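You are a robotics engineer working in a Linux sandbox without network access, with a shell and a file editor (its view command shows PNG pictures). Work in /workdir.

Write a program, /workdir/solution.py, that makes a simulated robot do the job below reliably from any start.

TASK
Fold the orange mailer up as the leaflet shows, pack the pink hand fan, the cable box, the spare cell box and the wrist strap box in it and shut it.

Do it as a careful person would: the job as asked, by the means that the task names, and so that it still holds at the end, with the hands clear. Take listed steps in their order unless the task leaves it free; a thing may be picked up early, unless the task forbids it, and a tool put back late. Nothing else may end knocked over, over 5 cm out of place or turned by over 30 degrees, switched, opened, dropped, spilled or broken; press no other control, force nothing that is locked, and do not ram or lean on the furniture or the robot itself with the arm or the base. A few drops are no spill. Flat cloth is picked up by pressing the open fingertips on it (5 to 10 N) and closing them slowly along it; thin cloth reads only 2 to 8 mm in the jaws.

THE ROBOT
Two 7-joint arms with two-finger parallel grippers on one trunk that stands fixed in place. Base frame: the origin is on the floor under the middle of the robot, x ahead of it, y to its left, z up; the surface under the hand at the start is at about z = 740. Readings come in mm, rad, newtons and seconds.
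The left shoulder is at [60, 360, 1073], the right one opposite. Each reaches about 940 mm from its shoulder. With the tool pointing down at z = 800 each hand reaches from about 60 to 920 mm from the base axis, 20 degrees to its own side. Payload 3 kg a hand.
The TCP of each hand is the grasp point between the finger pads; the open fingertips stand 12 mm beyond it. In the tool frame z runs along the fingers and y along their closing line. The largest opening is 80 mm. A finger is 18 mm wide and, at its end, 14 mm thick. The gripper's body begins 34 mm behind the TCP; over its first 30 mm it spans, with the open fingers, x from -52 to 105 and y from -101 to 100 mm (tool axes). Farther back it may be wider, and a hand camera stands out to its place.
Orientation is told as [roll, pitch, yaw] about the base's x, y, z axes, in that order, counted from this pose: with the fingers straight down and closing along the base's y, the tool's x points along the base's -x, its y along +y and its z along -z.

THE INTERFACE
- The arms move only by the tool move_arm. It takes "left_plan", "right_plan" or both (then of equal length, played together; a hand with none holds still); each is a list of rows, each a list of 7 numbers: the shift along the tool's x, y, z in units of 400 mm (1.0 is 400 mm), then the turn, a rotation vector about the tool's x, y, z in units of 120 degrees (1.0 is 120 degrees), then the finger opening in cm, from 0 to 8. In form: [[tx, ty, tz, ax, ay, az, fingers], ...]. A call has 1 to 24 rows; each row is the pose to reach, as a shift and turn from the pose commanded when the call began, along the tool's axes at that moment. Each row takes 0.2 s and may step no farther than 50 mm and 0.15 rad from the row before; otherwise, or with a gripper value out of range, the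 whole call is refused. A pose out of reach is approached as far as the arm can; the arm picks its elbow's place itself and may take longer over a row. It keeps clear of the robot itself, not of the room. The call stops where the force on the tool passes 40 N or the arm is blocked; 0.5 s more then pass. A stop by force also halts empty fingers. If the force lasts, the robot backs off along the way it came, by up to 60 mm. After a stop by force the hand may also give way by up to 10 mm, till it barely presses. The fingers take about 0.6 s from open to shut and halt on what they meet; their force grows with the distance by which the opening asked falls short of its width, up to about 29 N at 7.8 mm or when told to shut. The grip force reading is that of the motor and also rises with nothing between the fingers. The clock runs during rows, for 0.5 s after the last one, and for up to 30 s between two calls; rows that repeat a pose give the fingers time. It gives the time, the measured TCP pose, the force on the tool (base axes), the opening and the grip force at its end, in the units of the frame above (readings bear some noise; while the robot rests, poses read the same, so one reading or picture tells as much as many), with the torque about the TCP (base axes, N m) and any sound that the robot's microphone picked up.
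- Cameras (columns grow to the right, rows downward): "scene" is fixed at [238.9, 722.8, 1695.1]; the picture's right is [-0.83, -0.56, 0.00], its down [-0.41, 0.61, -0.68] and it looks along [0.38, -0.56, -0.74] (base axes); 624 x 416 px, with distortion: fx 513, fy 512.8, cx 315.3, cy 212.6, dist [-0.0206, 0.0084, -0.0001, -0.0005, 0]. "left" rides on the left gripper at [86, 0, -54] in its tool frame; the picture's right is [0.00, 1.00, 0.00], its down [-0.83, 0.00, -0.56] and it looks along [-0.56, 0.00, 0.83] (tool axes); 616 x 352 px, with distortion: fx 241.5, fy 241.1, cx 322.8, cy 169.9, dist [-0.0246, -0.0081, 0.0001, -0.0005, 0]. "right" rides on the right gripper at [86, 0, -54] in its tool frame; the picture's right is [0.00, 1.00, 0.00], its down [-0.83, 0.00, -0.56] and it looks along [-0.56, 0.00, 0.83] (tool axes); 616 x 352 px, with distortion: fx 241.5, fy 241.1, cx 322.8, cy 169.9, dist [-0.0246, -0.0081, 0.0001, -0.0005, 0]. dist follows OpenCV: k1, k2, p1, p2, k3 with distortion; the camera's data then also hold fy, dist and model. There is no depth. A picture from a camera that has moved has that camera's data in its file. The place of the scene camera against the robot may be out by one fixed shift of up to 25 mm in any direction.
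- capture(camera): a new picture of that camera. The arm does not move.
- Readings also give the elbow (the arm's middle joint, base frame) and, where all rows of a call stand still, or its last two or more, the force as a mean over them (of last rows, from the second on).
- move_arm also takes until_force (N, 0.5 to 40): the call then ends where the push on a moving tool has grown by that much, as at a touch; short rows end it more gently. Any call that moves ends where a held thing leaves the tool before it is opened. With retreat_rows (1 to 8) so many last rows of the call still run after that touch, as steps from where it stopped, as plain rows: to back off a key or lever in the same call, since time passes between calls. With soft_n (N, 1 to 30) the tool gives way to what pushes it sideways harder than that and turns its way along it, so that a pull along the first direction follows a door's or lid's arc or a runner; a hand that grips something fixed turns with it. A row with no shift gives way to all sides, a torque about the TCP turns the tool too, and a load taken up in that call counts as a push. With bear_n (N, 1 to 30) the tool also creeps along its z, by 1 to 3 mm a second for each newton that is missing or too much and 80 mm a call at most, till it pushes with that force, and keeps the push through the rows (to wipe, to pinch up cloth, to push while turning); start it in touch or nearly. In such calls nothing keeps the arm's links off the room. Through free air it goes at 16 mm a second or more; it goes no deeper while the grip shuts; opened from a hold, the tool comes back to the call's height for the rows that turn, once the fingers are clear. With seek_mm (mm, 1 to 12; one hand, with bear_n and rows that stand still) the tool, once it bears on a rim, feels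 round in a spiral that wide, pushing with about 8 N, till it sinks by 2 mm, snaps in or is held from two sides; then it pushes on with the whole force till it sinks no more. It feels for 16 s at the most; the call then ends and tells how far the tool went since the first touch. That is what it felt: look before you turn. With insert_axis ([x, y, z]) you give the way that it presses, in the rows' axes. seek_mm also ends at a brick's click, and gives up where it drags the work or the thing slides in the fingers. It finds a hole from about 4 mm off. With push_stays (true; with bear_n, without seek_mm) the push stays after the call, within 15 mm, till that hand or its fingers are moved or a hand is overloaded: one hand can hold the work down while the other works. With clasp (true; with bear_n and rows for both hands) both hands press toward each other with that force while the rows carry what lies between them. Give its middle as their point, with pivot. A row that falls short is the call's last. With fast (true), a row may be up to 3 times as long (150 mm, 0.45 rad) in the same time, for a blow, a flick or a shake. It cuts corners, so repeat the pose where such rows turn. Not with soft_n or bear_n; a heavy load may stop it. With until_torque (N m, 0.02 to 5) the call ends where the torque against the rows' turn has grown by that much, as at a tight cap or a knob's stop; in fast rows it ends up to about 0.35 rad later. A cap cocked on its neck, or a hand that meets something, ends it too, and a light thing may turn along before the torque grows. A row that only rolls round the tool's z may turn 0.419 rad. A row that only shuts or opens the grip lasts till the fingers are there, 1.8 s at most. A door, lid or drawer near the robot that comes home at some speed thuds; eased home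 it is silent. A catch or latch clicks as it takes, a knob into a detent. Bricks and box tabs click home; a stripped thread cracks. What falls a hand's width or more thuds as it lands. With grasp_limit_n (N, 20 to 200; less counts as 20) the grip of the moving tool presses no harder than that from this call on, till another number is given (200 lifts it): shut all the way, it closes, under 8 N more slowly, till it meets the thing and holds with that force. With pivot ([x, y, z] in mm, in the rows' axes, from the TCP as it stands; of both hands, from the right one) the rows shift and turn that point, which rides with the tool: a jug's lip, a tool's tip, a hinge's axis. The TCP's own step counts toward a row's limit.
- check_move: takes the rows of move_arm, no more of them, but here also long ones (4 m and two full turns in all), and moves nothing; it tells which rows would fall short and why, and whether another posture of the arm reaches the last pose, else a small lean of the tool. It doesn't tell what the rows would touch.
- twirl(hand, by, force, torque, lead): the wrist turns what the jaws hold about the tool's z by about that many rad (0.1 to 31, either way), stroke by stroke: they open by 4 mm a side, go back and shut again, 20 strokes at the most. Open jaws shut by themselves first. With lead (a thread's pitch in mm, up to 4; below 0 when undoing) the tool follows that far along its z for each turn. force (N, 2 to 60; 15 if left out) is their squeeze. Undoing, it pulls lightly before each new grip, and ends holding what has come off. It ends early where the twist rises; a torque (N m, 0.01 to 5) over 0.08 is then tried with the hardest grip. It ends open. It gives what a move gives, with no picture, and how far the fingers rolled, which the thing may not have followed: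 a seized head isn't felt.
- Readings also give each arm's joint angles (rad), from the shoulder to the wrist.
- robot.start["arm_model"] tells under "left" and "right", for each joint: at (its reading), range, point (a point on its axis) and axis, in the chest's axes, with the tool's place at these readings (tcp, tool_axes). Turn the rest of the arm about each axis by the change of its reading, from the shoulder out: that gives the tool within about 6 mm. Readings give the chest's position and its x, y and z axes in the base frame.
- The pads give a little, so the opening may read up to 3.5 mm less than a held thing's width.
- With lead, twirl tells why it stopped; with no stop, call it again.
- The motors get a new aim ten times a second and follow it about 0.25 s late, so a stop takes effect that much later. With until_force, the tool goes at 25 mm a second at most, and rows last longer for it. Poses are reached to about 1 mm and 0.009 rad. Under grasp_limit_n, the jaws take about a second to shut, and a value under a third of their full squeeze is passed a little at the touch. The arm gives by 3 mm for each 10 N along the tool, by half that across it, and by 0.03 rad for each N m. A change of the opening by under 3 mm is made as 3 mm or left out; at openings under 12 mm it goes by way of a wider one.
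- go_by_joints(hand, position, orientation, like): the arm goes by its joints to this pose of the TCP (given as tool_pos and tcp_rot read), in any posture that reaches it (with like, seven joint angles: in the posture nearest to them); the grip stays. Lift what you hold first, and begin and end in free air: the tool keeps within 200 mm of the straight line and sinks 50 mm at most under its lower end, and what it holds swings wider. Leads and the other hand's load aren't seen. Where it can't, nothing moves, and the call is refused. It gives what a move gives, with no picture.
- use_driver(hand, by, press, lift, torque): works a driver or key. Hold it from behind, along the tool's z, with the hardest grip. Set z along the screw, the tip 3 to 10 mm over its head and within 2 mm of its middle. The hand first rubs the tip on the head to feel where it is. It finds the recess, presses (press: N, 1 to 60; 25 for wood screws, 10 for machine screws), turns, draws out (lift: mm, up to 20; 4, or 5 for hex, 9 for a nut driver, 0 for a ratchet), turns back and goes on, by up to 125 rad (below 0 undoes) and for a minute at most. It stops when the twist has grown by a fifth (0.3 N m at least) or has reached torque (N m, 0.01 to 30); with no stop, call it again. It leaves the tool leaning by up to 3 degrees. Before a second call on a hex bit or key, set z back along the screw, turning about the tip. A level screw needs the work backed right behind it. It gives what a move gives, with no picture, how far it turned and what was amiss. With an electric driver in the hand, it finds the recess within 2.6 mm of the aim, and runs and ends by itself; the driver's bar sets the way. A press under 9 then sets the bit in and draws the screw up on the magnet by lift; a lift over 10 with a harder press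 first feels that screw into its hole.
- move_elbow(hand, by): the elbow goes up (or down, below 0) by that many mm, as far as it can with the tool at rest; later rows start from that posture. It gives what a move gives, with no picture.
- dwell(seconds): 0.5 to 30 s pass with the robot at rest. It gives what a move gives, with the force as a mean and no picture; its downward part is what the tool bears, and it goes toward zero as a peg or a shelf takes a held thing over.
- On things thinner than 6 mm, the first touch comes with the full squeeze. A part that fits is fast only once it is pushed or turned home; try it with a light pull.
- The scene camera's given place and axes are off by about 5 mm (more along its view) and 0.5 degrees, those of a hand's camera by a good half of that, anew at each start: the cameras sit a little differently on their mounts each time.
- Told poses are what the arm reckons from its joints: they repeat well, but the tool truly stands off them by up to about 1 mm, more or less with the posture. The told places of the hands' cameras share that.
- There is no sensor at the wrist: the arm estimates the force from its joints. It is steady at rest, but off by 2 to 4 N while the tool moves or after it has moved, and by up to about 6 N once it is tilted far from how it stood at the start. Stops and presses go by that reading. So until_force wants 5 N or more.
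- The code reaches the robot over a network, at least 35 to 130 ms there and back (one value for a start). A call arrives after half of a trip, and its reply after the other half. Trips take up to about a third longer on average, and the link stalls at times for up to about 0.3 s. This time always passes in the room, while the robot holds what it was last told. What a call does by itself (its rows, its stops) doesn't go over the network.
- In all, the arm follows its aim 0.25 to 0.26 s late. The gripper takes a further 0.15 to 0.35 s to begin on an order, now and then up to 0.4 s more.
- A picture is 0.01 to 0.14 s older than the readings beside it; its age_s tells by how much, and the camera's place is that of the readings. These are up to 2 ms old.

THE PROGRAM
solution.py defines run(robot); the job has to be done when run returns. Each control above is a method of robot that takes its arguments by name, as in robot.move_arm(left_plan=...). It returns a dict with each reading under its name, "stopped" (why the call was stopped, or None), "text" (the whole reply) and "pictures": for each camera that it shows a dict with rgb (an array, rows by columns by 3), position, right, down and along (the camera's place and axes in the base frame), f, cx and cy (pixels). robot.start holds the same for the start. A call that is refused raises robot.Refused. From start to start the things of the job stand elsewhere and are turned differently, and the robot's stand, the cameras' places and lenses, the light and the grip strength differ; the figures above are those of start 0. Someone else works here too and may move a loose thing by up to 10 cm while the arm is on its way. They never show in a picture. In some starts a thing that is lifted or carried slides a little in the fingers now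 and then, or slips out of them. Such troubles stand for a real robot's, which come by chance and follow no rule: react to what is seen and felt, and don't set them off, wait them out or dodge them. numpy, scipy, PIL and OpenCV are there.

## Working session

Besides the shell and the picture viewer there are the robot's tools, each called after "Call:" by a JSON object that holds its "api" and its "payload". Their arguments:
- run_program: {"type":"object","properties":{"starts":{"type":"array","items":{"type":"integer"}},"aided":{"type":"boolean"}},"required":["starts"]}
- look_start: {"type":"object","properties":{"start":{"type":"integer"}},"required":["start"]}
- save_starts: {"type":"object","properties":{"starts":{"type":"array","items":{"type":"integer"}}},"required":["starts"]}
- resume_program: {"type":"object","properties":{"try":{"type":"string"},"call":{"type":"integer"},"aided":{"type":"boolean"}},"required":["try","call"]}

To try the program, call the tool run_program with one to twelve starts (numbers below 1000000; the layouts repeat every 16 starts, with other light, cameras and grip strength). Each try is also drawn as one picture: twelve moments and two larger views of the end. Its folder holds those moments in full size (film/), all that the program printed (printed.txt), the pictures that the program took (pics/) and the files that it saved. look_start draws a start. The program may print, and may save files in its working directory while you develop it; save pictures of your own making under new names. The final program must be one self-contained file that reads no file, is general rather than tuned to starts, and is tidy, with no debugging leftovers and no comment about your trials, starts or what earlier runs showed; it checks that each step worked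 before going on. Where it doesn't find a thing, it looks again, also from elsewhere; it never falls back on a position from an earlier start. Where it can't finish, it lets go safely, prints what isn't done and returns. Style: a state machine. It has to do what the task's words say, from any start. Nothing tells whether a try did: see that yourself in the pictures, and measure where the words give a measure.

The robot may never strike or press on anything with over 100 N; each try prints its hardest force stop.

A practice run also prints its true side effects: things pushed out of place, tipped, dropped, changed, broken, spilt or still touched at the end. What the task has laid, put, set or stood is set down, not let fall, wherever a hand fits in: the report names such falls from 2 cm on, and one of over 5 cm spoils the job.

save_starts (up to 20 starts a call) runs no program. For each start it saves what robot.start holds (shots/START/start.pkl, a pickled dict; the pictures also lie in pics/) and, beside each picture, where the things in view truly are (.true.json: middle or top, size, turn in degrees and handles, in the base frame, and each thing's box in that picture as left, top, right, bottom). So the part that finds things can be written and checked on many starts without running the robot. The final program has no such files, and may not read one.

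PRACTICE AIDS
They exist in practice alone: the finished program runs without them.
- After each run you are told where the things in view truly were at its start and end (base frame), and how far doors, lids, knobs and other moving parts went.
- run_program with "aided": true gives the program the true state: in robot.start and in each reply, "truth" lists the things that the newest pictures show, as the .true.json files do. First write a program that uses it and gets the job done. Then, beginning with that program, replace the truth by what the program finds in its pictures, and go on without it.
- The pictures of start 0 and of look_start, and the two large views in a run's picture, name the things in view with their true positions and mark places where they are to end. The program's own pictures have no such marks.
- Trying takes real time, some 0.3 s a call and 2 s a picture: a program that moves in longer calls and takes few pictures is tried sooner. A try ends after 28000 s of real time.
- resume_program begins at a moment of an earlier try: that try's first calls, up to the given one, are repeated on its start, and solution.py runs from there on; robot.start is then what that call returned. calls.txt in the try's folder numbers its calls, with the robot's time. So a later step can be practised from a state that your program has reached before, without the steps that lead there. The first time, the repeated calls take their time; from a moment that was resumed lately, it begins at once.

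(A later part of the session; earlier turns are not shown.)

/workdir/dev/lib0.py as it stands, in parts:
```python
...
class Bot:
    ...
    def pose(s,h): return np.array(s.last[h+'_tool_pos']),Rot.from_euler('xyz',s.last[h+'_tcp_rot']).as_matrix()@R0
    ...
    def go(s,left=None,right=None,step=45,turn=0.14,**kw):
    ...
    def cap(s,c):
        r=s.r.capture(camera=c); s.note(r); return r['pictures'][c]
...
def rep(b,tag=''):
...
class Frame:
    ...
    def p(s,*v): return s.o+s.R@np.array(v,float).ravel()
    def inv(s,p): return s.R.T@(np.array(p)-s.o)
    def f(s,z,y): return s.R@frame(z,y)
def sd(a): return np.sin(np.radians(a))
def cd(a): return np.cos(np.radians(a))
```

Call:
{"api": "run_program", "payload": {"starts": [1], "aided": true}}

```text
start 1: the program ran to its end; ended at 54 s after 35 calls; force stops 2, the hardest at 47 N; side effects: none; picture: runs/010_start1/film.png
truly, at the start (base frame, mm): orange mailer middle [543.0, -7.0, 741.0], turned -86.0 degrees; pink hand fan middle [473.0, 368.0, 765.0], turned 31.0 degrees; orange mailer inside top [547.0, -7.0, 743.0], turned -86.0 degrees; cable box middle [439.0, -328.0, 750.0], turned -8.0 degrees; spare cell box middle [602.0, -362.0, 752.0], turned 18.0 degrees; wrist strap box middle [810.0, -205.0, 749.0], turned 50.0 degrees; orange mailer left outer wall middle [534.0, 144.0, 741.0], turned to 0.0 degrees (shut 90.0, open 0.0); orange mailer left back ear middle [639.0, 141.0, 741.0], turned to 0.0 degrees (shut 90.0, open 0.0); orange mailer left wall top middle [531.0, 185.0, 741.0], turned to 0.0 degrees (shut 90.0, open 0.0); orange mailer left inner wall middle [529.0, 225.0, 741.0], turned to 0.0 degrees (shut 90.0, open 0.0); orange mailer left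 front ear middle [429.0, 128.0, 741.0], turned to -0.0 degrees (shut 90.0, open 0.0); orange mailer left lid wing middle [747.0, 136.0, 741.0], turned to 0.0 degrees (shut 90.0, open 0.0); orange mailer back wall middle [649.0, 0.0, 741.0], turned to -0.0 degrees (shut 90.0, open 0.0); orange mailer front wall middle [437.0, -13.0, 741.0], turned to 0.0 degrees (shut 90.0, open 0.0); orange mailer lid middle [754.0, 6.0, 741.0], turned to -0.0 degrees (shut 90.0, open 0.0); orange mailer right inner wall middle [557.0, -239.0, 741.0], turned to 0.0 degrees (shut 90.0, open 0.0)
truly, at the end (base frame, mm): orange mailer middle [519.0, -11.0, 742.0], turned -85.0 degrees; pink hand fan middle [473.0, 368.0, 765.0], turned 31.0 degrees; orange mailer inside top [523.0, -11.0, 743.0], turned -85.0 degrees; cable box middle [439.0, -328.0, 750.0], turned -8.0 degrees; spare cell box middle [602.0, -362.0, 752.0], turned 18.0 degrees; wrist strap box middle [810.0, -205.0, 749.0], turned 50.0 degrees; orange mailer left back ear middle [612.0, 138.0, 742.0], turned to 0.1 degrees (shut 90.0, open 0.0); orange mailer left inner wall middle [500.0, 220.0, 742.0], turned to 0.0 degrees (shut 90.0, open 0.0); orange mailer left wall top middle [503.0, 180.0, 742.0], turned to 0.0 degrees (shut 90.0, open 0.0); orange mailer left lid wing middle [720.0, 136.0, 742.0], turned to 0.0 degrees (shut 90.0, open 0.0); orange mailer left outer wall middle [506.0, 139.0, 742.0], turned to -0.0 degrees (shut 90.0, open 0.0); orange mailer left front ear middle [402.0, 121.0, 742.0], turned to 0.0 degrees (shut 90.0, open 0.0); orange mailer back wall middle [625.0, -3.0, 742.0], turned to -0.0 degrees (shut 90.0, open 0.0); orange mailer lid middle [729.0, 6.0, 742.0], turned to -0.0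 degrees (shut 90.0, open 0.0); mailer leaflet middle [883.0, 412.0, 873.0], turned -86.0 degrees; orange mailer tuck flap middle [830.0, 14.0, 742.0], turned to 0.0 degrees (shut 90.0, open 0.0)
truly, parts that move: orange mailer left outer wall turns from 90 (shut) to 0 (open) degrees: 0 at the start, 0 to 0 on the way, -0 at the end; orange mailer left back ear turns from 90 (shut) to 0 (open) degrees: 0 at the start, 0 to 0.1 on the way, 0.1 at the end; orange mailer left wall top turns from 90 (shut) to 0 (open) degrees: 0 at the start, 0 to 0 on the way, 0 at the end; orange mailer left inner wall turns from 90 (shut) to 0 (open) degrees: 0 at the start, 0 to 0 on the way, 0 at the end; orange mailer left front ear turns from 90 (shut) to 0 (open) degrees: -0 at the start, -0 to -0 on the way, 0 at the end; orange mailer left lid wing turns from 90 (shut) to 0 (open) degrees: 0 at the start, 0 to 0 on the way, 0 at the end; orange mailer back wall turns from 90 (shut) to 0 (open) degrees: -0 at the start, -0 to -0 on the way, -0 at the end; orange mailer front wall turns from 90 (shut) to 0 (open) degrees: 0 at the start, 0 to 0 on the way, 0 at the end
open0 l:[0.6,60.4,15.2] F[-2.7,-3.7,7.9] M[543,-7,741],-86,t0 
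 l:[0.1,23.2,15.3] F[-1.1,5.8,5.5] M[534,-8,741],-86,t0 
closed0 l:[0.0,60.5,15.3] F[-3.6,-2.9,9.2] M[533,-8,742],-86,t0 
 l:[0.7,99.0,15.3] F[0.7,-6.0,10.2] M[544,-8,742],-86,t0 
open5 l:[-0.1,60.4,16.1] F[-2.5,-2.0,6.8] M[545,-8,742],-86,t0 
 l:[-0.0,24.0,15.8] F[-2.5,5.0,7.1] M[539,-9,741],-86,t0 
open15 l:[0.0,60.3,16.8] F[-1.8,-2.1,6.5] M[538,-9,742],-86,t0 
 l:[0.6,99.5,17.0] F[-0.2,-5.4,10.1] M[547,-8,742],-86,t0 
open0 l:[0.4,60.9,15.3] F[-3.3,-2.4,8.6] M[547,-8,741],-86,t0 
 l:[0.4,-31.3,15.2] F[-1.0,5.9,7.3] M[519,-11,741],-85,t0 
open0 l:[-249.3,100.7,12.3] F[-0.5,-1.4,9.1] M[519,-11,742],-85,t0 
STOPPED stopped in row 4 (left hand): the force on the tool passed its limit at 47 N (the readings are from after the stop); the commanded pose is now the measured one
 l:[-248.6,106.7,12.0] F[-1.0,0.1,0.7] M[519,-11,742],-85,t0 
 l:[-249.7,94.3,12.3] F[0.3,9.5,9.1] M[519,-11,742],-85,t0 
closed0 l:[-249.6,100.4,12.4] F[-1.6,-3.0,11.7] M[519,-11,742],-85,t0 
STOPPED stopped in row 3 (left hand): the force on the tool passed its limit at 40 N (the readings are from after the stop); the commanded pose is now the measured one
 l:[-249.4,102.0,12.2] F[-1.0,1.0,1.2] M[519,-11,742],-85,t0 
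 l:[-249.7,94.2,12.4] F[-1.1,8.0,8.8] M[519,-11,742],-85,t0 
open30 l:[-250.2,99.6,15.1] F[-0.8,-5.5,14.4] M[519,-11,742],-85,t0 
 l:[-248.4,116.9,15.2] F[-0.8,-13.6,19.3] M[519,-11,742],-85,t0 
 l:[-250.3,95.2,14.9] F[1.1,7.7,9.6] M[519,-11,742],-85,t0
```

```bash
cd /workdir
cat > solution.py <<'EOF'
import sys
sys.path.insert(0,'/workdir/dev')
from lib0 import *
def run(robot):
    b=Bot(robot); m=b.T['orange mailer']; M=b.M=Frame(*m['centre'][:2],m['yaw'])
    RL=M.f([0.,-0.5,-0.85],[-1,0,0])
    X=-85; b.show=['left']
    def tip(y,z,t):
        R=M.f([0,sd(t),-cd(t)],[0,1,0]); return (M.p(X,y,z)-R@np.array([0,-40,12.]),R,80)
    def edge(a,t=30,r=60): return tip(-69-r*cd(a)-1.5*sd(a),1.5+r*sd(a)-1.5*cd(a),t)
    b.go(right=(M.p(85,20,40),RL,80),left=tip(-165,30,30))
    b.go(right=[(M.p(85,20+0.4*(z-17),z),) for z in (22,20,18,16,13,10)]); rep(b)
    r=b.go(left=[tip(-165,-14,30),tip(-142,-14,30)],step=4); rep(b); print(b.last['left_joint angles'])
    if r['stopped']: return
    def e2(a,pre=2):
        r=75-pre
        return tip(-69-r*cd(a)-1.5*sd(a)+8.1,1.5+r*sd(a)-1.5*cd(a)-14,30)
    for A in ((0,0),(2,4),(7,10),(13,15),(18,20),(25,30),(35,40),(45,50)):
        b.go(left=[e2(a) for a in A]); rep(b,A[-1])
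    b.cap('scene')
    if b.T['orange mailer front wall']['now']<3: return
    b.go(left=[edge(a) for a in (40,30,20,10)]); rep(b,'rel')
    for A in (90,120,150):
        b.go(left=[edge(a,min(30,80-a/2)) for a in range(30,A+1,10)]); rep(b,A)
        b.cap('scene')
        b.go(left=[edge(a,min(30,80-a/2)) for a in range(A,29,-10)]); rep(b,'rel')
        b.last=robot.dwell(seconds=10); rep(b,'dwell')
    b.cap('scene'); b.cap('right')
EOF
```

```text
(no output)
```

Call:
{"api": "run_program", "payload": {"starts": [10], "aided": true}}

```text
start 10: the program ran to its end; ended at 65 s after 27 calls; force stops 0; side effects: sample box is still touched; sample box right side is still touched; picture: runs/011_start10/film.png
truly, at the start (base frame, mm): orange mailer middle [533.0, 34.0, 741.0], turned -73.0 degrees; pink hand fan middle [520.0, 448.0, 765.0], turned -6.0 degrees; orange mailer inside top [537.0, 35.0, 743.0], turned -73.0 degrees; cable box middle [483.0, -345.0, 750.0], turned -144.0 degrees; spare cell box middle [638.0, -340.0, 752.0], turned -91.0 degrees; wrist strap box middle [762.0, -208.0, 749.0], turned 129.0 degrees; orange mailer right inner wall middle [601.0, -188.0, 741.0], turned to 0.0 degrees (shut 90.0, open 0.0); orange mailer right wall top middle [589.0, -149.0, 741.0], turned to 0.0 degrees (shut 90.0, open 0.0); orange mailer right front ear middle [474.0, -132.0, 741.0], turned to -0.0 degrees (shut 90.0, open 0.0); orange mailer right outer wall middle [577.0, -110.0, 741.0], turned to -0.0 degrees (shut 90.0, open 0.0); orange mailer left outer wall middle [488.0, 178.0, 741.0], turned to 0.0 degrees (shut 90.0, open 0.0); orange mailer left wall top middle [476.0, 217.0, 741.0], turned to 0.0 degrees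 (shut 90.0, open 0.0); orange mailer left back ear middle [592.0, 200.0, 741.0], turned to 0.0 degrees (shut 90.0, open 0.0); orange mailer left inner wall middle [464.0, 256.0, 741.0], turned to 0.0 degrees (shut 90.0, open 0.0); orange mailer left front ear middle [391.0, 138.0, 741.0], turned to -0.0 degrees (shut 90.0, open 0.0); orange mailer right back ear middle [675.0, -70.0, 741.0], turned to 0.0 degrees (shut 90.0, open 0.0)
truly, at the end (base frame, mm): orange mailer middle [534.0, 35.0, 741.0], turned -73.0 degrees; pink hand fan middle [520.0, 448.0, 765.0], turned -6.0 degrees; orange mailer inside top [538.0, 36.0, 743.0], turned -73.0 degrees; cable box middle [483.0, -345.0, 750.0], turned -144.0 degrees; spare cell box middle [638.0, -340.0, 752.0], turned -91.0 degrees; wrist strap box middle [762.0, -208.0, 749.0], turned 129.0 degrees; orange mailer left front ear middle [414.0, 147.0, 775.0], turned to -5.5 degrees (shut 90.0, open 0.0); orange mailer right outer wall middle [577.0, -110.0, 741.0], turned to -0.0 degrees (shut 90.0, open 0.0); orange mailer front wall middle [457.0, 12.0, 777.0], turned to 72.9 degrees (shut 90.0, open 0.0); orange mailer right back ear middle [675.0, -71.0, 742.0], turned to 0.1 degrees (shut 90.0, open 0.0); orange mailer right wall top middle [588.0, -149.0, 741.0], turned to 0.0 degrees (shut 90.0, open 0.0); orange mailer right front ear middle [495.0, -124.0, 775.0], turned to -5.5 degrees (shut 90.0, open 0.0); orange mailer back wall middle [636.0, 65.0, 741.0], turned to 0.0 degrees (shut 90.0, open 0.0); orange mailer left outer wall middle [491.0, 180.0, 741.0], turned to -0.0 degrees (shut 90.0, open 0.0); orange mailer right inner wall middle [600.0, -188.0, 742.0], turned to -0.0 degrees (shut 90.0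, open 0.0); orange mailer left wall top middle [479.0, 219.0, 742.0], turned to 0.0 degrees (shut 90.0, open 0.0)
truly, parts that move: orange mailer right inner wall turns from 90 (shut) to 0 (open) degrees: 0 at the start, 0 to 0 on the way, -0 at the end; orange mailer right wall top turns from 90 (shut) to 0 (open) degrees: 0 at the start, 0 to 0 on the way, 0 at the end; orange mailer right front ear turns from 90 (shut) to 0 (open) degrees: -0 at the start, -16.1 to -0 on the way, -5.5 at the end; orange mailer right outer wall turns from 90 (shut) to 0 (open) degrees: -0 at the start, -0 to -0 on the way, -0 at the end; orange mailer left outer wall turns from 90 (shut) to 0 (open) degrees: 0 at the start, 0 to 0 on the way, -0 at the end; orange mailer left wall top turns from 90 (shut) to 0 (open) degrees: 0 at the start, 0 to 0 on the way, 0 at the end; orange mailer left back ear turns from 90 (shut) to 0 (open) degrees: 0 at the start, 0 to 0 on the way, 0 at the end; orange mailer left inner wall turns from 90 (shut) to 0 (open) degrees: 0 at the start, 0 to 0 on the way, 0 at the end
 l:[-85.2,-136.7,61.0] F[-2.2,0.7,1.4] M[533,34,741],-73,t0 
 l:[-84.6,-113.4,16.4] F[-2.7,-0.1,0.0] M[533,34,741],-73,t0 
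[0.447, 0.445, 0.25, 2.463, -1.728, 0.529, 1.044]
0 l:[-85.5,-107.2,16.3] F[-3.8,-5.7,-0.9] M[533,34,741],-73,t0 
4 l:[-85.6,-107.3,20.3] F[-4.7,-4.8,-2.6] M[533,34,741],-73,t0 F=3
10 l:[-86.0,-106.0,28.2] F[-3.9,-4.5,-3.3] M[533,34,742],-73,t0 F=9
15 l:[-86.0,-104.7,34.2] F[-4.8,-3.8,-4.1] M[533,34,742],-73,t0 F=14
20 l:[-86.4,-103.0,39.9] F[-5.7,-3.4,-5.3] M[533,34,742],-73,t0 F=18
30 l:[-86.0,-98.2,51.7] F[-3.6,-4.0,-5.5] M[533,34,742],-73,t0 F=28
40 l:[-86.0,-90.8,63.1] F[-2.6,-4.8,-3.2] M[533,35,741],-73,t0 F=38
50 l:[-86.0,-82.2,72.4] F[-3.0,-5.1,-2.4] M[533,35,741],-73,t0 F=48
rel l:[-85.4,-99.6,40.4] F[-1.7,-1.6,0.5] M[533,35,741],-73,t0 F=21
90 l:[-85.3,-42.3,92.3] F[-2.7,-5.2,-3.3] M[534,35,742],-73,t0 F=88
rel l:[-84.6,-93.7,60.8] F[-3.0,-0.3,1.7] M[534,35,741],-73,t0 F=42
dwell l:[-84.9,-93.5,61.0] F[-3.2,-0.4,1.7] M[534,35,741],-73,t0 F=42
120 l:[-84.3,-7.7,80.1] F[-0.7,-6.0,1.0] M[534,35,741],-73,t0 F=117
rel l:[-85.3,-93.3,61.0] F[-3.3,-0.0,1.3] M[534,35,741],-73,t0 F=59
dwell l:[-85.3,-93.1,61.1] F[-3.3,0.1,1.2] M[534,35,741],-73,t0 F=59
150 l:[-84.5,18.0,52.3] F[-1.7,-9.5,11.0] M[534,35,741],-73,t0 F=143 Lfe=-15 Rfe=-15
rel l:[-84.6,-94.2,60.7] F[-2.4,-0.4,-1.0] M[534,35,741],-73,t0 F=73 Lfe=-6 Rfe=-6
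dwell l:[-85.2,-93.6,60.6] F[-2.0,-0.8,-0.9] M[534,35,741],-73,t0 F=73 Lfe=-6 Rfe=-6
```

```bash
cd /workdir
cat > solution.py <<'EOF'
import sys
sys.path.insert(0,'/workdir/dev')
from lib0 import *
def run(robot):
    b=Bot(robot); m=b.T['orange mailer']; M=b.M=Frame(*m['centre'][:2],m['yaw'])
    RL=M.f([0.,-0.57,-0.82],[-1,0,0]); RR=M.f([0,sd(2.5),-1],[0,-1,0])
    X=35
    b.go(left=(M.p(-40,20,40),RL,80),right=(M.p(X,-112,25),RR,80))
    b.go(left=[(M.p(-40+0.2*(z-17),20+0.6*(z-17),z),) for z in (22,20,18,16,13,10,7,5)],right=[(M.p(X,-112,z),) for z in (18,17,16,15,14,13)]); rep(b)
    z=M.inv(b.pose('right')[0])[2]+0.4
    b.show=['right']
    b.go(right=[(M.p(X,y,z),) for y in (-112,-110,-108,-106,-104,-102)]); rep(b)
    b.go(right=[(M.p(X,y,z+0.2*(y+102)),) for y in (-100,-98,-96,-94)]); rep(b)
    def e2(a,r=65): return (M.p(X,-69-r*cd(a)+40,z+1.6+r*sd(a)),)
    for A in ((1,2),(3,4),(5,6),(7,8),(9,10),(11,12),(13,14),(15,16),(18,20),(25,30),(35,40),(45,50)):
        b.go(right=[e2(a) for a in A]); rep(b,A[-1])
        a=b.T['orange mailer front wall']['now']; p=M.inv(b.pose('right')[0]); F=M.R.T@b.last['right_contact_force']
        print('    a',a,'slip',round(p[2]-z-75*sd(a),1),'P',round(-F[1]*cd(a)+F[2]*sd(a),1),'Ft',round(-F[1]*sd(a)-F[2]*cd(a),1),b.last['right_tcp_rot'])
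        if A[0]>4 and a<2: return
EOF
```

```text
(no output)
```

Call:
{"api": "run_program", "payload": {"starts": [1], "aided": true}}

```text
start 1: the program ran to its end; ended at 12 s after 7 calls; force stops 1, the hardest at 40 N; side effects: sample box is still touched; picture: runs/012_start1/film.png
truly, at the start (base frame, mm): orange mailer middle [543.0, -7.0, 741.0], turned -86.0 degrees; pink hand fan middle [473.0, 368.0, 765.0], turned 31.0 degrees; orange mailer inside top [547.0, -7.0, 743.0], turned -86.0 degrees; cable box middle [439.0, -328.0, 750.0], turned -8.0 degrees; spare cell box middle [602.0, -362.0, 752.0], turned 18.0 degrees; wrist strap box middle [810.0, -205.0, 749.0], turned 50.0 degrees; orange mailer left outer wall middle [534.0, 144.0, 741.0], turned to 0.0 degrees (shut 90.0, open 0.0); orange mailer left back ear middle [639.0, 141.0, 741.0], turned to 0.0 degrees (shut 90.0, open 0.0); orange mailer left wall top middle [531.0, 185.0, 741.0], turned to 0.0 degrees (shut 90.0, open 0.0); orange mailer left inner wall middle [529.0, 225.0, 741.0], turned to 0.0 degrees (shut 90.0, open 0.0); orange mailer left front ear middle [429.0, 128.0, 741.0], turned to -0.0 degrees (shut 90.0, open 0.0); orange mailer left lid wing middle [747.0, 136.0, 741.0], turned to 0.0 degrees (shut 90.0, open 0.0); orange mailer back wall middle [649.0, 0.0, 741.0], turned to -0.0 degrees (shut 90.0, open 0.0); orange mailer front wall middle [437.0, -13.0, 741.0], turned to 0.0 degrees (shut 90.0, open 0.0); orange mailer lid middle [754.0, 6.0, 741.0], turned to -0.0 degrees (shut 90.0, open 0.0); orange mailer right inner wall middle [557.0, -239.0, 741.0], turned to 0.0 degrees (shut 90.0, open 0.0)
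truly, at the end (base frame, mm): orange mailer middle [550.0, -6.0, 741.0], turned -85.0 degrees; pink hand fan middle [473.0, 368.0, 765.0], turned 31.0 degrees; orange mailer inside top [554.0, -5.0, 743.0], turned -85.0 degrees; cable box middle [439.0, -328.0, 750.0], turned -8.0 degrees; spare cell box middle [602.0, -362.0, 752.0], turned 18.0 degrees; wrist strap box middle [810.0, -205.0, 749.0], turned 50.0 degrees; orange mailer front wall middle [444.0, -15.0, 742.0], turned to 0.2 degrees (shut 90.0, open 0.0); orange mailer back wall middle [656.0, 4.0, 741.0], turned to -0.0 degrees (shut 90.0, open 0.0); orange mailer right front ear middle [458.0, -156.0, 742.0], turned to -0.0 degrees (shut 90.0, open 0.0); orange mailer left outer wall middle [537.0, 145.0, 742.0], turned to 0.0 degrees (shut 90.0, open 0.0); orange mailer left back ear middle [643.0, 144.0, 742.0], turned to 0.0 degrees (shut 90.0, open 0.0); orange mailer left wall top middle [533.0, 185.0, 742.0], turned to 0.0 degrees (shut 90.0, open 0.0); orange mailer right outer wall middle [563.0, -156.0, 741.0], turned to -0.0 degrees (shut 90.0, open 0.0); orange mailer left front ear middle [433.0, 126.0, 742.0], turned to 0.0 degrees (shut 90.0, open 0.0); orange mailer right wall top middle [567.0, -197.0, 741.0], turned to 0.0 degrees (shut 90.0, open 0.0); orange mailer left inner wall middle [530.0, 226.0, 742.0], turned to 0.0 degrees (shut 90.0, open 0.0)
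truly, parts that move: orange mailer left outer wall turns from 90 (shut) to 0 (open) degrees: 0 at the start, 0 to 0 on the way, 0 at the end; orange mailer left back ear turns from 90 (shut) to 0 (open) degrees: 0 at the start, 0 to 0 on the way, 0 at the end; orange mailer left wall top turns from 90 (shut) to 0 (open) degrees: 0 at the start, 0 to 0 on the way, 0 at the end; orange mailer left inner wall turns from 90 (shut) to 0 (open) degrees: 0 at the start, 0 to 0 on the way, 0 at the end; orange mailer left front ear turns from 90 (shut) to 0 (open) degrees: -0 at the start, -0 to -0 on the way, 0 at the end; orange mailer left lid wing turns from 90 (shut) to 0 (open) degrees: 0 at the start, 0 to 0 on the way, 0 at the end; orange mailer back wall turns from 90 (shut) to 0 (open) degrees: -0 at the start, -0 to -0 on the way, -0 at the end; orange mailer front wall turns from 90 (shut) to 0 (open) degrees: 0 at the start, 0 to 0.3 on the way, 0.2 at the end
 l:[-39.9,20.4,17.7] F[2.1,9.1,24.7] r:[35.2,-112.5,14.5] F[1.5,1.2,5.2] M[543,-7,741],-86,t0 
 r:[35.2,-104.5,15.1] F[0.7,-4.8,1.3] M[543,-7,741],-86,t0 
STOPPED stopped in row 4 (left hand): the force on the tool passed its limit at 40 N (the readings are from after the stop); the commanded pose is now the measured one
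 r:[35.1,-104.0,14.1] F[-1.5,0.3,0.7] M[546,-6,741],-85,t0 
2 r:[34.4,-93.5,18.6] F[-1.2,-1.1,1.0] M[550,-6,742],-85,t0 
    a 0.2 slip 3.4 P 1.1 Ft -1.0 [-0.032, 0.005, 1.644]
4 r:[35.1,-93.8,21.1] F[-1.0,-0.1,0.3] M[550,-6,741],-85,t0 
    a 0.2 slip 5.9 P 0.1 Ft -0.3 [-0.032, 0.005, 1.644]
6 r:[34.6,-92.9,23.8] F[-0.8,0.1,-0.2] M[550,-6,741],-85,t0 
    a 0.2 slip 8.6 P -0.1 Ft 0.2 [-0.032, 0.005, 1.644]
```

```bash
cd /workdir && cat > solution.py <<'EOF'
import sys
sys.path.insert(0,'/workdir/dev')
from lib0 import *
def run(robot):
    b=Bot(robot); M=b.M=Frame(534,35,-73)
    X=-85; b.show=['left']
    RL=M.f([0.,-0.5,-0.85],[-1,0,0])
    def tip(y,z,t):
        R=M.f([0,sd(t),-cd(t)],[0,1,0]); return (M.p(X,y,z)-R@np.array([0,-40,12.]),R,80)
    def edge(a,t=30,r=62): return tip(-69-r*cd(a)-1.5*sd(a),1.5+r*sd(a)-1.5*cd(a),t)
    b.go(right=[(M.p(85,20,30),RL,80),(M.p(85,55,30),RL,80)]+[(M.p(85,55+0.4*(z-17),z),) for z in (22,20,18,16,13,12)]); rep(b)
    for A,T in ((135,25),(140,0),(140,0),(150,0),(160,0),(168,0),(168,20)):
        up=list(range(60,A,10))+[A]
        b.go(left=[edge(a,0) for a in up]); rep(b,A)
        if T: b.last=robot.dwell(seconds=T); rep(b,'dwell')
        if A>160: b.cap('scene')
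        b.go(left=[edge(a,0) for a in up[::-1]]); rep(b,'rel')
    b.cap('scene'); b.cap('right')
EOF
```

```text
(no output)
```

Call:
{"api": "resume_program", "payload": {"try": "011_start10", "call": 27, "aided": true}}

```text
start 10: the program ran to its end; ended at 152 s after 21 calls; force stops 0; side effects: sample box is still touched; sample box right side is still touched; picture: runs/013_start10/film.png
truly, at the start (base frame, mm): orange mailer middle [533.0, 34.0, 741.0], turned -73.0 degrees; pink hand fan middle [520.0, 448.0, 765.0], turned -6.0 degrees; orange mailer inside top [537.0, 35.0, 743.0], turned -73.0 degrees; cable box middle [483.0, -345.0, 750.0], turned -144.0 degrees; spare cell box middle [638.0, -340.0, 752.0], turned -91.0 degrees; wrist strap box middle [762.0, -208.0, 749.0], turned 129.0 degrees; orange mailer right inner wall middle [601.0, -188.0, 741.0], turned to 0.0 degrees (shut 90.0, open 0.0); orange mailer right wall top middle [589.0, -149.0, 741.0], turned to 0.0 degrees (shut 90.0, open 0.0); orange mailer right front ear middle [474.0, -132.0, 741.0], turned to -0.0 degrees (shut 90.0, open 0.0); orange mailer right outer wall middle [577.0, -110.0, 741.0], turned to -0.0 degrees (shut 90.0, open 0.0); orange mailer left outer wall middle [488.0, 178.0, 741.0], turned to 0.0 degrees (shut 90.0, open 0.0); orange mailer left wall top middle [476.0, 217.0, 741.0], turned to 0.0 degrees (shut 90.0, open 0.0); orange mailer left back ear middle [592.0, 200.0, 741.0], turned to 0.0 degrees (shut 90.0, open 0.0); orange mailer left inner wall middle [464.0, 256.0, 741.0], turned to 0.0 degrees (shut 90.0, open 0.0); orange mailer left front ear middle [391.0, 138.0, 741.0], turned to -0.0 degrees (shut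 90.0, open 0.0); orange mailer right back ear middle [675.0, -70.0, 741.0], turned to 0.0 degrees (shut 90.0, open 0.0)
truly, at the end (base frame, mm): orange mailer middle [535.0, 35.0, 742.0], turned -74.0 degrees; pink hand fan middle [520.0, 448.0, 765.0], turned -6.0 degrees; orange mailer inside top [539.0, 37.0, 743.0], turned -74.0 degrees; cable box middle [483.0, -345.0, 750.0], turned -144.0 degrees; spare cell box middle [638.0, -340.0, 752.0], turned -91.0 degrees; wrist strap box middle [762.0, -208.0, 749.0], turned 129.0 degrees; orange mailer left front ear middle [414.0, 138.0, 780.0], turned to -44.7 degrees (shut 90.0, open 0.0); orange mailer right back ear middle [676.0, -70.0, 742.0], turned to 0.0 degrees (shut 90.0, open 0.0); orange mailer right outer wall middle [577.0, -109.0, 741.0], turned to -0.0 degrees (shut 90.0, open 0.0); orange mailer front wall middle [473.0, 17.0, 779.0], turned to 96.5 degrees (shut 90.0, open 0.0); orange mailer back wall middle [637.0, 66.0, 741.0], turned to 0.0 degrees (shut 90.0, open 0.0); orange mailer left outer wall middle [492.0, 180.0, 742.0], turned to 0.0 degrees (shut 90.0, open 0.0); orange mailer right wall top middle [589.0, -149.0, 741.0], turned to 0.0 degrees (shut 90.0, open 0.0); orange mailer left wall top middle [480.0, 219.0, 742.0], turned to -0.0 degrees (shut 90.0, open 0.0); orange mailer right front ear middle [489.0, -116.0, 780.0], turned to -44.7 degrees (shut 90.0, open 0.0); orange mailer right inner wall middle [600.0, -187.0, 742.0], turned to -0.0 degrees (shut 90.0, open 0.0)
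truly, parts that move: orange mailer right inner wall turns from 90 (shut) to 0 (open) degrees: 0 at the start, 0 to 0 on the way, -0 at the end; orange mailer right wall top turns from 90 (shut) to 0 (open) degrees: 0 at the start, 0 to 0 on the way, 0 at the end; orange mailer right front ear turns from 90 (shut) to 0 (open) degrees: -0 at the start, -78 to -0 on the way, -44.7 at the end; orange mailer right outer wall turns from 90 (shut) to 0 (open) degrees: -0 at the start, -0 to -0 on the way, -0 at the end; orange mailer left outer wall turns from 90 (shut) to 0 (open) degrees: 0 at the start, 0 to 0 on the way, 0 at the end; orange mailer left wall top turns from 90 (shut) to 0 (open) degrees: 0 at the start, 0 to 0 on the way, -0 at the end; orange mailer left back ear turns from 90 (shut) to 0 (open) degrees: 0 at the start, 0 to 0 on the way, 0 at the end; orange mailer left inner wall turns from 90 (shut) to 0 (open) degrees: 0 at the start, 0 to 0 on the way, 0 at the end
 l:[-84.6,-94.9,60.9] F[-2.1,-0.7,-0.6] M[534,35,742],-73,t0 F=73 Lfe=-6 Rfe=-6
135 l:[-84.8,13.2,59.1] F[-0.3,-3.9,1.0] M[534,35,742],-73,t0 F=134 Lfe=-6 Rfe=-6
dwell l:[-84.7,13.3,59.3] F[-0.8,-3.2,1.2] M[534,35,742],-73,t0 F=133 Lfe=-6 Rfe=-6
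rel l:[-84.8,-61.3,66.2] F[-2.7,0.5,1.5] M[534,35,742],-73,t0 F=75 Lfe=-6 Rfe=-6
140 l:[-84.5,16.5,55.4] F[-2.7,-4.4,3.3] M[534,35,741],-73,t0 F=138 Lfe=-7 Rfe=-7
rel l:[-84.9,-61.4,66.3] F[-0.8,0.6,-0.1] M[534,35,742],-73,t0 F=76 Lfe=-6 Rfe=-6
140 l:[-84.5,16.6,55.3] F[-2.6,-4.5,4.7] M[534,35,741],-73,t0 F=138 Lfe=-7 Rfe=-7
rel l:[-84.1,-60.8,65.8] F[-1.8,0.5,0.1] M[534,35,742],-73,t0 F=77 Lfe=-6 Rfe=-6
150 l:[-84.1,21.6,49.2] F[-0.6,-8.7,12.1] M[534,35,741],-73,t0 F=145 Lfe=-20 Rfe=-20
rel l:[-84.6,-60.7,66.6] F[-0.9,1.3,0.6] M[534,35,742],-73,t0 F=80 Lfe=-8 Rfe=-8
160 l:[-84.0,25.5,43.4] F[-6.0,-11.3,22.9] M[534,35,741],-73,t0 F=151 Lfe=-37 Rfe=-37
rel l:[-84.4,-61.3,65.6] F[-2.0,1.7,1.2] M[534,35,742],-73,t0 F=84 Lfe=-25 Rfe=-25
168 l:[-84.1,30.0,33.5] F[-4.8,-8.7,18.7] M[534,35,741],-73,t0 F=161 Lfe=-76 Rfe=-76
rel l:[-84.0,-61.0,66.3] F[-0.3,-1.0,-1.0] M[534,35,742],-73,t0 F=88 Lfe=-37 Rfe=-37
168 l:[-84.1,30.2,33.5] F[-3.3,-9.1,17.4] M[534,35,741],-73,t0 F=161 Lfe=-77 Rfe=-77
dwell l:[-84.0,30.6,33.4] F[-2.9,-8.5,17.3] M[535,35,741],-74,t0 F=161 Lfe=-78 Rfe=-78
rel l:[-84.6,-61.0,66.4] F[-1.8,0.2,1.8] M[535,35,742],-74,t0 F=96 Lfe=-45 Rfe=-45
```

```bash
cd /workdir
cat > dev/motion.py <<'EOF'
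import numpy as np
from scipy.spatial.transform import Rotation

HANDS = ("left", "right")
TABLE_Z = 740.0
TIP = 12.0                                   # fingertips beyond the TCP
SHOULDER = {"left": np.array([60.0, 360.0]), "right": np.array([60.0, -360.0])}
TOOL_DOWN = np.diag([-1.0, 1.0, -1.0])
UP = np.array([0.0, 0.0, 1.0])


class StepFailed(Exception):
    """A step did not have its effect; the state machine decides what follows."""


def sind(a):
    return np.sin(np.radians(a))


def cosd(a):
    return np.cos(np.radians(a))


def vec(*v):
    return np.array(v, float)


def unit(v):
    return np.asarray(v, float) / np.linalg.norm(v)


def turn(axis, degrees):
    return Rotation.from_rotvec(unit(axis) * np.radians(degrees)).as_matrix()


def wrap(degrees, period=360.0):
    return (degrees + period / 2) % period - period / 2


def sweep(a, b, step):
    """Values from a (left out) to b, no farther apart than step."""
    return np.linspace(a, b, max(1, int(np.ceil(abs(b - a) / step))) + 1)[1:]


class Pose:
    """A TCP pose in the base frame, with the opening of the jaws in mm."""

    def __init__(self, p, R, gap):
        self.p, self.R, self.gap = np.array(p, float), R, float(gap)

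    def moved(self, shift):
        return Pose(self.p + shift, self.R, self.gap)

    def opened(self, gap):
        return Pose(self.p, self.R, gap)

    def at_height(self, z):
        return self.moved(UP * (TABLE_Z + z - self.p[2]))


class Frame:
    """A frame on the table top. With side -1 it is mirrored, so that one
    description of a fold serves both halves of the mailer and both hands."""

    def __init__(self, x, y, yaw, side=1):
        self.x, self.y, self.yaw, self.side = x, y, yaw, side
        self.origin = vec(x, y, TABLE_Z)
        self.axes = turn(UP, yaw) @ np.diag([side, 1.0, 1.0])
        self.worker, self.helper = HANDS[::-side]

    def on(self, side):
        return Frame(self.x, self.y, self.yaw, side)

    def point(self, p):
        return self.origin + np.asarray(p, float) @ self.axes.T

    def direction(self, d):
        return self.axes @ np.asarray(d, float)

    def local(self, p):
        return (np.asarray(p, float) - self.origin) @ self.axes

    def pose(self, p, fingers, camera, gap, across=0.0, along=TIP):
        """The pose whose tool point (0, across, along) lies at p."""
        z = unit(self.direction(fingers))
        x = self.direction(camera)
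        x = unit(x - z * (x @ z))
        R = np.column_stack([x, np.cross(z, x), z])
        return Pose(self.point(p) - R @ vec(0, self.side * across, along), R, gap)


class Arms:
    """Absolute moves of both arms on top of the robot's relative rows."""

    def __init__(self, robot):
        self.robot, self.reading = robot, robot.start
        self.aim = {hand: self.pose(hand) for hand in HANDS}
        self.sounds = []

    def pose(self, hand):
        R = Rotation.from_euler("xyz", self.reading[hand + "_tcp_rot"]).as_matrix() @ TOOL_DOWN
        return Pose(self.reading[hand + "_tool_pos"], R, np.clip(self.gap(hand), 0, 80))

    def gap(self, hand):
        return self.reading[hand + "_grip_width"]

    def force(self, hand):
        return np.array(self.reading[hand + "_contact_force"])

    def go(self, hand, path, **options):
        return self.together({hand: path}, **options)

    def together(self, paths, step=40.0, swing=0.14, **options):
        """Lead hands through their waypoints in step; step and swing bound one row."""
        paths = {h: p if isinstance(p, list) else [p] for h, p in paths.items()}
        rows = {h: [self.aim[h]] for h in paths}
        for i in range(max(map(len, paths.values()))):
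            legs = {h: (rows[h][-1], p[min(i, len(p) - 1)]) for h, p in paths.items()}
            turns = {h: Rotation.from_matrix(a.R.T @ b.R).as_rotvec() for h, (a, b) in legs.items()}
            count = max(max(np.linalg.norm(b.p - a.p) / step, np.linalg.norm(turns[h]) / swing)
                        for h, (a, b) in legs.items())
            for t in sweep(0, 1, 1 / max(count, 1)):
                for h, (a, b) in legs.items():
                    R = a.R @ Rotation.from_rotvec(turns[h] * t).as_matrix()
                    rows[h].append(Pose(a.p + (b.p - a.p) * t, R, b.gap))
        for first in range(1, max(map(len, rows.values())), 24):
            self._play({h: r[first:first + 24] for h, r in rows.items()}, options)

    def _play(self, rows, options):
        plans = {}
        for hand, poses in rows.items():
            a = self.aim[hand]
            plans[hand + "_plan"] = [
                np.r_[a.R.T @ (b.p - a.p) / 400,
                      Rotation.from_matrix(a.R.T @ b.R).as_rotvec() / np.radians(120),
                      b.gap / 10].tolist() for b in poses]
        self.reading = self.robot.move_arm(**plans, **options)
        self.aim.update({hand: poses[-1] for hand, poses in rows.items()})
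        if self.reading["stopped"]:
            for hand in HANDS:
                self.aim[hand] = self.pose(hand).opened(self.aim[hand].gap)
            raise StepFailed(self.reading["stopped"])

    def jaws(self, hand, gap):
        self.go(hand, self.aim[hand].opened(gap))

    def wait(self, seconds):
        while seconds >= 0.5:
            self.reading = self.robot.dwell(seconds=min(seconds, 30))
            seconds -= 30

    def press(self, hand, touch, depth):
        """Ease down on a level surface met at the pose touch, and aim depth mm into it."""
        inward = np.r_[unit(SHOULDER[hand] - touch.p[:2]), 0]
        self.go(hand, touch.moved(UP * 6), step=25)
        self.go(hand, [touch.moved(UP * 2), touch, touch.moved((0.37 * inward - UP) * depth)], step=2)
EOF
cat > dev/dbg.py <<'EOF'
import numpy as np
from motion import *
SH={'left ':'L','right ':'R','outer wall':'out','inner wall':'in','wall top':'top','front ear':'fe','back ear':'be','front wall':'F','back wall':'B','lid wing':'w','tuck flap':'tuck','orange mailer ':''}
def short(n):
    for a,b in SH.items(): n=n.replace(a,b)
    return n
STD=('clock','left_','right_','chest','left joints allow','right joints allow')
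class Spy:
    """wraps robot: logs each call to log.txt, keeps truth"""
    def __init__(s,robot):
        s.r=robot; s.start=robot.start; s.T={}; s.A={}; s.n=0; s.f=open('log.txt','w'); s.tag=''; s.M=None; s.lastM=''; s.note(robot.start,'start',HANDS)
    def note(s,r,name,hands):
        ch=[]
        for t in r.get('truth') or []:
            s.T[t['name']]=t
            if 'now' in t:
                k=short(t['name'])
                if abs(t['now']-s.A.get(k,0))>0.9: ch.append(f"{k}={t['now']:.0f}"); s.A[k]=t['now']
        o=f"{s.n} {s.tag} "; s.tag=''
        m=s.T.get('orange mailer')
        if m: s.M=Frame(*m['centre'][:2],m['yaw'])
        if name=='capture':
            if ch: print(o+'cap '+' '.join(ch),file=s.f,flush=True)
            return
        M=s.M or Frame(0,0,0)
        for h in hands:
            o+=f"{h[0]}{np.round(M.local(r[h+'_tool_pos']),1).tolist()}F{np.round(r[h+'_contact_force']@M.axes).astype(int).tolist()}g{r[h+'_grip_width']:.0f} "
        if m:
            ms=f"M{[int(v) for v in m['centre']]}{m['yaw']:.0f}t{m['tilt']} ".replace('742]','741]')
            if ms!=s.lastM: o+=ms; s.lastM=ms
        o+=' '.join(sorted(ch))
        o+=' '.join(' !'+l[:150] for l in r['text'].split('\n') if l and not l.startswith(STD))
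        print(o.replace(', ',','),file=s.f,flush=True)
    def __getattr__(s,name):
        def call(**kw):
            r=getattr(s.r,name)(**kw); s.n+=1
            if name!='check_move': s.note(r,name,[h for h in HANDS if h+'_plan' in kw or kw.get('hand')==h] or HANDS)
            return r
        return call
    def frame(s):
        m=s.T['orange mailer']; return Frame(*m['centre'][:2],m['yaw'])
EOF
cat > dev/fold.py <<'EOF'
from motion import *
DOWN = vec(0, 0, -1)
CARD = 3.0


def rest_after(angle):
    """Where a crease that was bent to this angle springs back to."""
    return max(0.0, 0.56 * angle - 7.5)


class Hinge:
    """A panel's free edge, swinging about a crease, as seen by one open finger pad."""

    def __init__(self, frame, pivot, axis, edge, inward, camera):
        self.frame, self.pivot, self.axis = frame, vec(*pivot, CARD / 2), vec(*axis, 0)
        self.edge, self.inward, self.camera = vec(*edge, CARD / 2), unit(vec(*inward, 0)), vec(*camera, 0)

    def point(self, angle, inset=0.0):
        return self.pivot + turn(self.axis, angle) @ (self.edge + self.inward * inset - self.pivot)

    def pad(self, p, lean):
        """The pose that puts the tip of the pushing pad at p, the pad leaning back like a ramp."""
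        fingers = self.inward * sind(lean) + DOWN * cosd(lean)
        across = -40 * np.sign(np.cross(fingers, self.camera) @ self.inward)
        return self.frame.pose(p, fingers, self.camera, 80, across)


def pry_up(arms, hinge, push, top, slack=0.0):
    """Raise a panel that lies flat: press a pad against its cut edge and carry it up by friction."""
    frame, hand = hinge.frame, hinge.frame.worker
    inward = frame.direction(hinge.inward)
    beside = hinge.pad(hinge.point(0, -7) - UP * 0.8, 3)
    arms.go(hand, beside.moved(UP * 6), step=25)
    idle = arms.force(hand)
    arms.go(hand, [beside.moved(UP * 2), beside.moved(UP * -1.5)], step=1.2)
    level = arms.pose(hand).p[2] + 0.3
    aim = beside.moved(UP * (level - beside.p[2]))
    arms.go(hand, [aim, aim.moved(inward * 8)], step=2.5)
    for _ in range(7):
        lack = push + (arms.force(hand) - idle) @ inward
        if lack < 1.0:
            break
        sink = arms.pose(hand).p[2] - level - max(0.0, arms.force(hand)[2] - idle[2] - 1) / 3
        arms.go(hand, arms.aim[hand].moved(inward * min(3.0, lack / 1.6) - UP * sink), step=1.5)
    else:
        raise StepFailed("the pad found no edge to push on")
    held = arms.pose(hand)
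    strain = frame.axes.T @ (arms.aim[hand].p - held.p)
    strain, offset = strain @ hinge.inward, strain - hinge.inward * (strain @ hinge.inward)
    start, angle = Pose(held.p + frame.direction(offset), beside.R, 80), 0.0
    for stop in (6, 13, 20, 30, 42, top):
        arms.go(hand, [start.moved(frame.direction(
            hinge.point(a, strain + slack * min(1, a / 20) ** 2) - hinge.edge)) for a in sweep(angle, stop, 2.5)])
        angle = stop
        load = -(arms.force(hand) - idle) @ frame.direction(turn(hinge.axis, angle) @ hinge.inward)
        print('   pry',angle,round(load,1),round(strain,1),arms.robot.A)
        if load < 0.25 * push:
            return angle
        strain += np.clip((push - load) / 2.5, -1.5, 1.5)
    rest = rest_after(top)
    back = [start.moved(frame.direction(hinge.point(a, strain * (0.4 + 0.6 * (a - rest) / (top - rest))) - hinge.edge))
            for a in sweep(top, rest, 5)]
    arms.go(hand, back + [hinge.pad(hinge.point(rest, -10), 3)])
    return top
EOF
cat > solution.py <<'EOF'
import sys
sys.path.insert(0,'/workdir/dev')
from dbg import *
from fold import *
def run(robot):
    spy=Spy(robot); arms=Arms(spy); F=spy.frame()
    try:
        hold=F.pose((-20,-25,3),DOWN,(0,-1,0),80)
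        H=Hinge(F,(0,69),(1,0),(127,261),(-0.35,-0.94),(0.94,-0.35))
        arms.together({'left':hold.moved(UP*40),'right':H.pad(H.point(0,-7)+UP*50,3)})
        arms.press('left',hold,7)
        pry_up(arms,H,8,50,1.0)
        spy.capture(camera='scene');spy.capture(camera='right')
        arms.together({h:arms.aim[h].moved(UP*60) for h in HANDS})
        F=spy.frame()
        hold=F.pose((-45,20,3+9*sind(30)),(0,-0.5,-0.866),(0,-1,0),80)
        H=Hinge(F,(0,-69),(-1,0),(40,-144),(0,1),(1,0))
        arms.together({'left':hold.moved(UP*20),'right':[H.pad(vec(160,-150,130),3),H.pad(H.point(0,-7)+UP*30,3)]})
        arms.press('left',hold,8)
        pry_up(arms,H,14,55)
        spy.capture(camera='scene');spy.capture(camera='right')
    except StepFailed as e: print(e)
EOF
cat > dev/l <<'EOF'
#!/bin/bash
# show the log of the last run
cd /workdir; d=$(ls -d runs/*|tail -1); echo $d; tail -n ${1:-200} $d/log.txt
EOF
chmod +x dev/l
```

```text
(no output)
```

Call:
{"api": "run_program", "payload": {"starts": [1], "aided": true}}

```text
start 1: the program ran to its end; ended at 38 s after 28 calls; force stops 0; side effects: sample box is still touched; sample box front is still touched; picture: runs/014_start1/film.png
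truly, at the start (base frame, mm): orange mailer middle [543.0, -7.0, 741.0], turned -86.0 degrees; pink hand fan middle [473.0, 368.0, 765.0], turned 31.0 degrees; orange mailer inside top [547.0, -7.0, 743.0], turned -86.0 degrees; cable box middle [439.0, -328.0, 750.0], turned -8.0 degrees; spare cell box middle [602.0, -362.0, 752.0], turned 18.0 degrees; wrist strap box middle [810.0, -205.0, 749.0], turned 50.0 degrees; orange mailer left outer wall middle [534.0, 144.0, 741.0], turned to 0.0 degrees (shut 90.0, open 0.0); orange mailer left back ear middle [639.0, 141.0, 741.0], turned to 0.0 degrees (shut 90.0, open 0.0); orange mailer left wall top middle [531.0, 185.0, 741.0], turned to 0.0 degrees (shut 90.0, open 0.0); orange mailer left inner wall middle [529.0, 225.0, 741.0], turned to 0.0 degrees (shut 90.0, open 0.0); orange mailer left front ear middle [429.0, 128.0, 741.0], turned to -0.0 degrees (shut 90.0, open 0.0); orange mailer left lid wing middle [747.0, 136.0, 741.0], turned to 0.0 degrees (shut 90.0, open 0.0); orange mailer back wall middle [649.0, 0.0, 741.0], turned to -0.0 degrees (shut 90.0, open 0.0); orange mailer front wall middle [437.0, -13.0, 741.0], turned to 0.0 degrees (shut 90.0, open 0.0); orange mailer lid middle [754.0, 6.0, 741.0], turned to -0.0 degrees (shut 90.0, open 0.0); orange mailer right inner wall middle [557.0, -239.0, 741.0], turned to 0.0 degrees (shut 90.0, open 0.0)
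truly, at the end (base frame, mm): orange mailer middle [551.0, -3.0, 741.0], turned -84.0 degrees; pink hand fan middle [473.0, 368.0, 765.0], turned 31.0 degrees; orange mailer inside top [555.0, -3.0, 743.0], turned -84.0 degrees; cable box middle [439.0, -328.0, 750.0], turned -8.0 degrees; spare cell box middle [602.0, -362.0, 752.0], turned 18.0 degrees; wrist strap box middle [810.0, -205.0, 749.0], turned 50.0 degrees; orange mailer front wall middle [445.0, -14.0, 742.0], turned to 0.1 degrees (shut 90.0, open 0.0); orange mailer back wall middle [657.0, 7.0, 742.0], turned to 0.0 degrees (shut 90.0, open 0.0); orange mailer right front ear middle [460.0, -154.0, 742.0], turned to 0.0 degrees (shut 90.0, open 0.0); orange mailer left outer wall middle [536.0, 147.0, 742.0], turned to 0.0 degrees (shut 90.0, open 0.0); orange mailer left back ear middle [642.0, 147.0, 742.0], turned to 0.0 degrees (shut 90.0, open 0.0); orange mailer left wall top middle [532.0, 187.0, 742.0], turned to 0.0 degrees (shut 90.0, open 0.0); orange mailer right outer wall middle [566.0, -154.0, 742.0], turned to 0.0 degrees (shut 90.0, open 0.0); orange mailer left front ear middle [432.0, 127.0, 742.0], turned to 0.0 degrees (shut 90.0, open 0.0); orange mailer right wall top middle [570.0, -194.0, 742.0], turned to -0.0 degrees (shut 90.0, open 0.0); orange mailer left inner wall middle [528.0, 228.0, 742.0], turned to 0.0 degrees (shut 90.0, open 0.0)
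truly, parts that move: orange mailer left outer wall turns from 90 (shut) to 0 (open) degrees: 0 at the start, 0 to 0 on the way, 0 at the end; orange mailer left back ear turns from 90 (shut) to 0 (open) degrees: 0 at the start, 0 to 0 on the way, 0 at the end; orange mailer left wall top turns from 90 (shut) to 0 (open) degrees: 0 at the start, 0 to 0 on the way, 0 at the end; orange mailer left inner wall turns from 90 (shut) to 0 (open) degrees: 0 at the start, 0 to 0 on the way, 0 at the end; orange mailer left front ear turns from 90 (shut) to 0 (open) degrees: -0 at the start, -0 to -0 on the way, 0 at the end; orange mailer left lid wing turns from 90 (shut) to 0 (open) degrees: 0 at the start, 0 to 0 on the way, 0 at the end; orange mailer back wall turns from 90 (shut) to 0 (open) degrees: -0 at the start, -0 to 11.2 on the way, 0 at the end; orange mailer front wall turns from 90 (shut) to 0 (open) degrees: 0 at the start, 0 to 0.5 on the way, 0.1 at the end
   pry 6 6.9 3.8 {'Rw': 2.3, 'lid': 3.0, 'B': 3.4}
   pry 13 7.4 4.3 {'Rw': 4.0, 'lid': 7.8, 'B': 7.3}
   pry 20 8.0 4.5 {'Rw': 4.0, 'lid': 12.0, 'B': 11.2}
   pry 30 -0.8 4.5 {'Rw': 0.7, 'lid': 0.3, 'B': -0.0}
the pad found no edge to push on
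```

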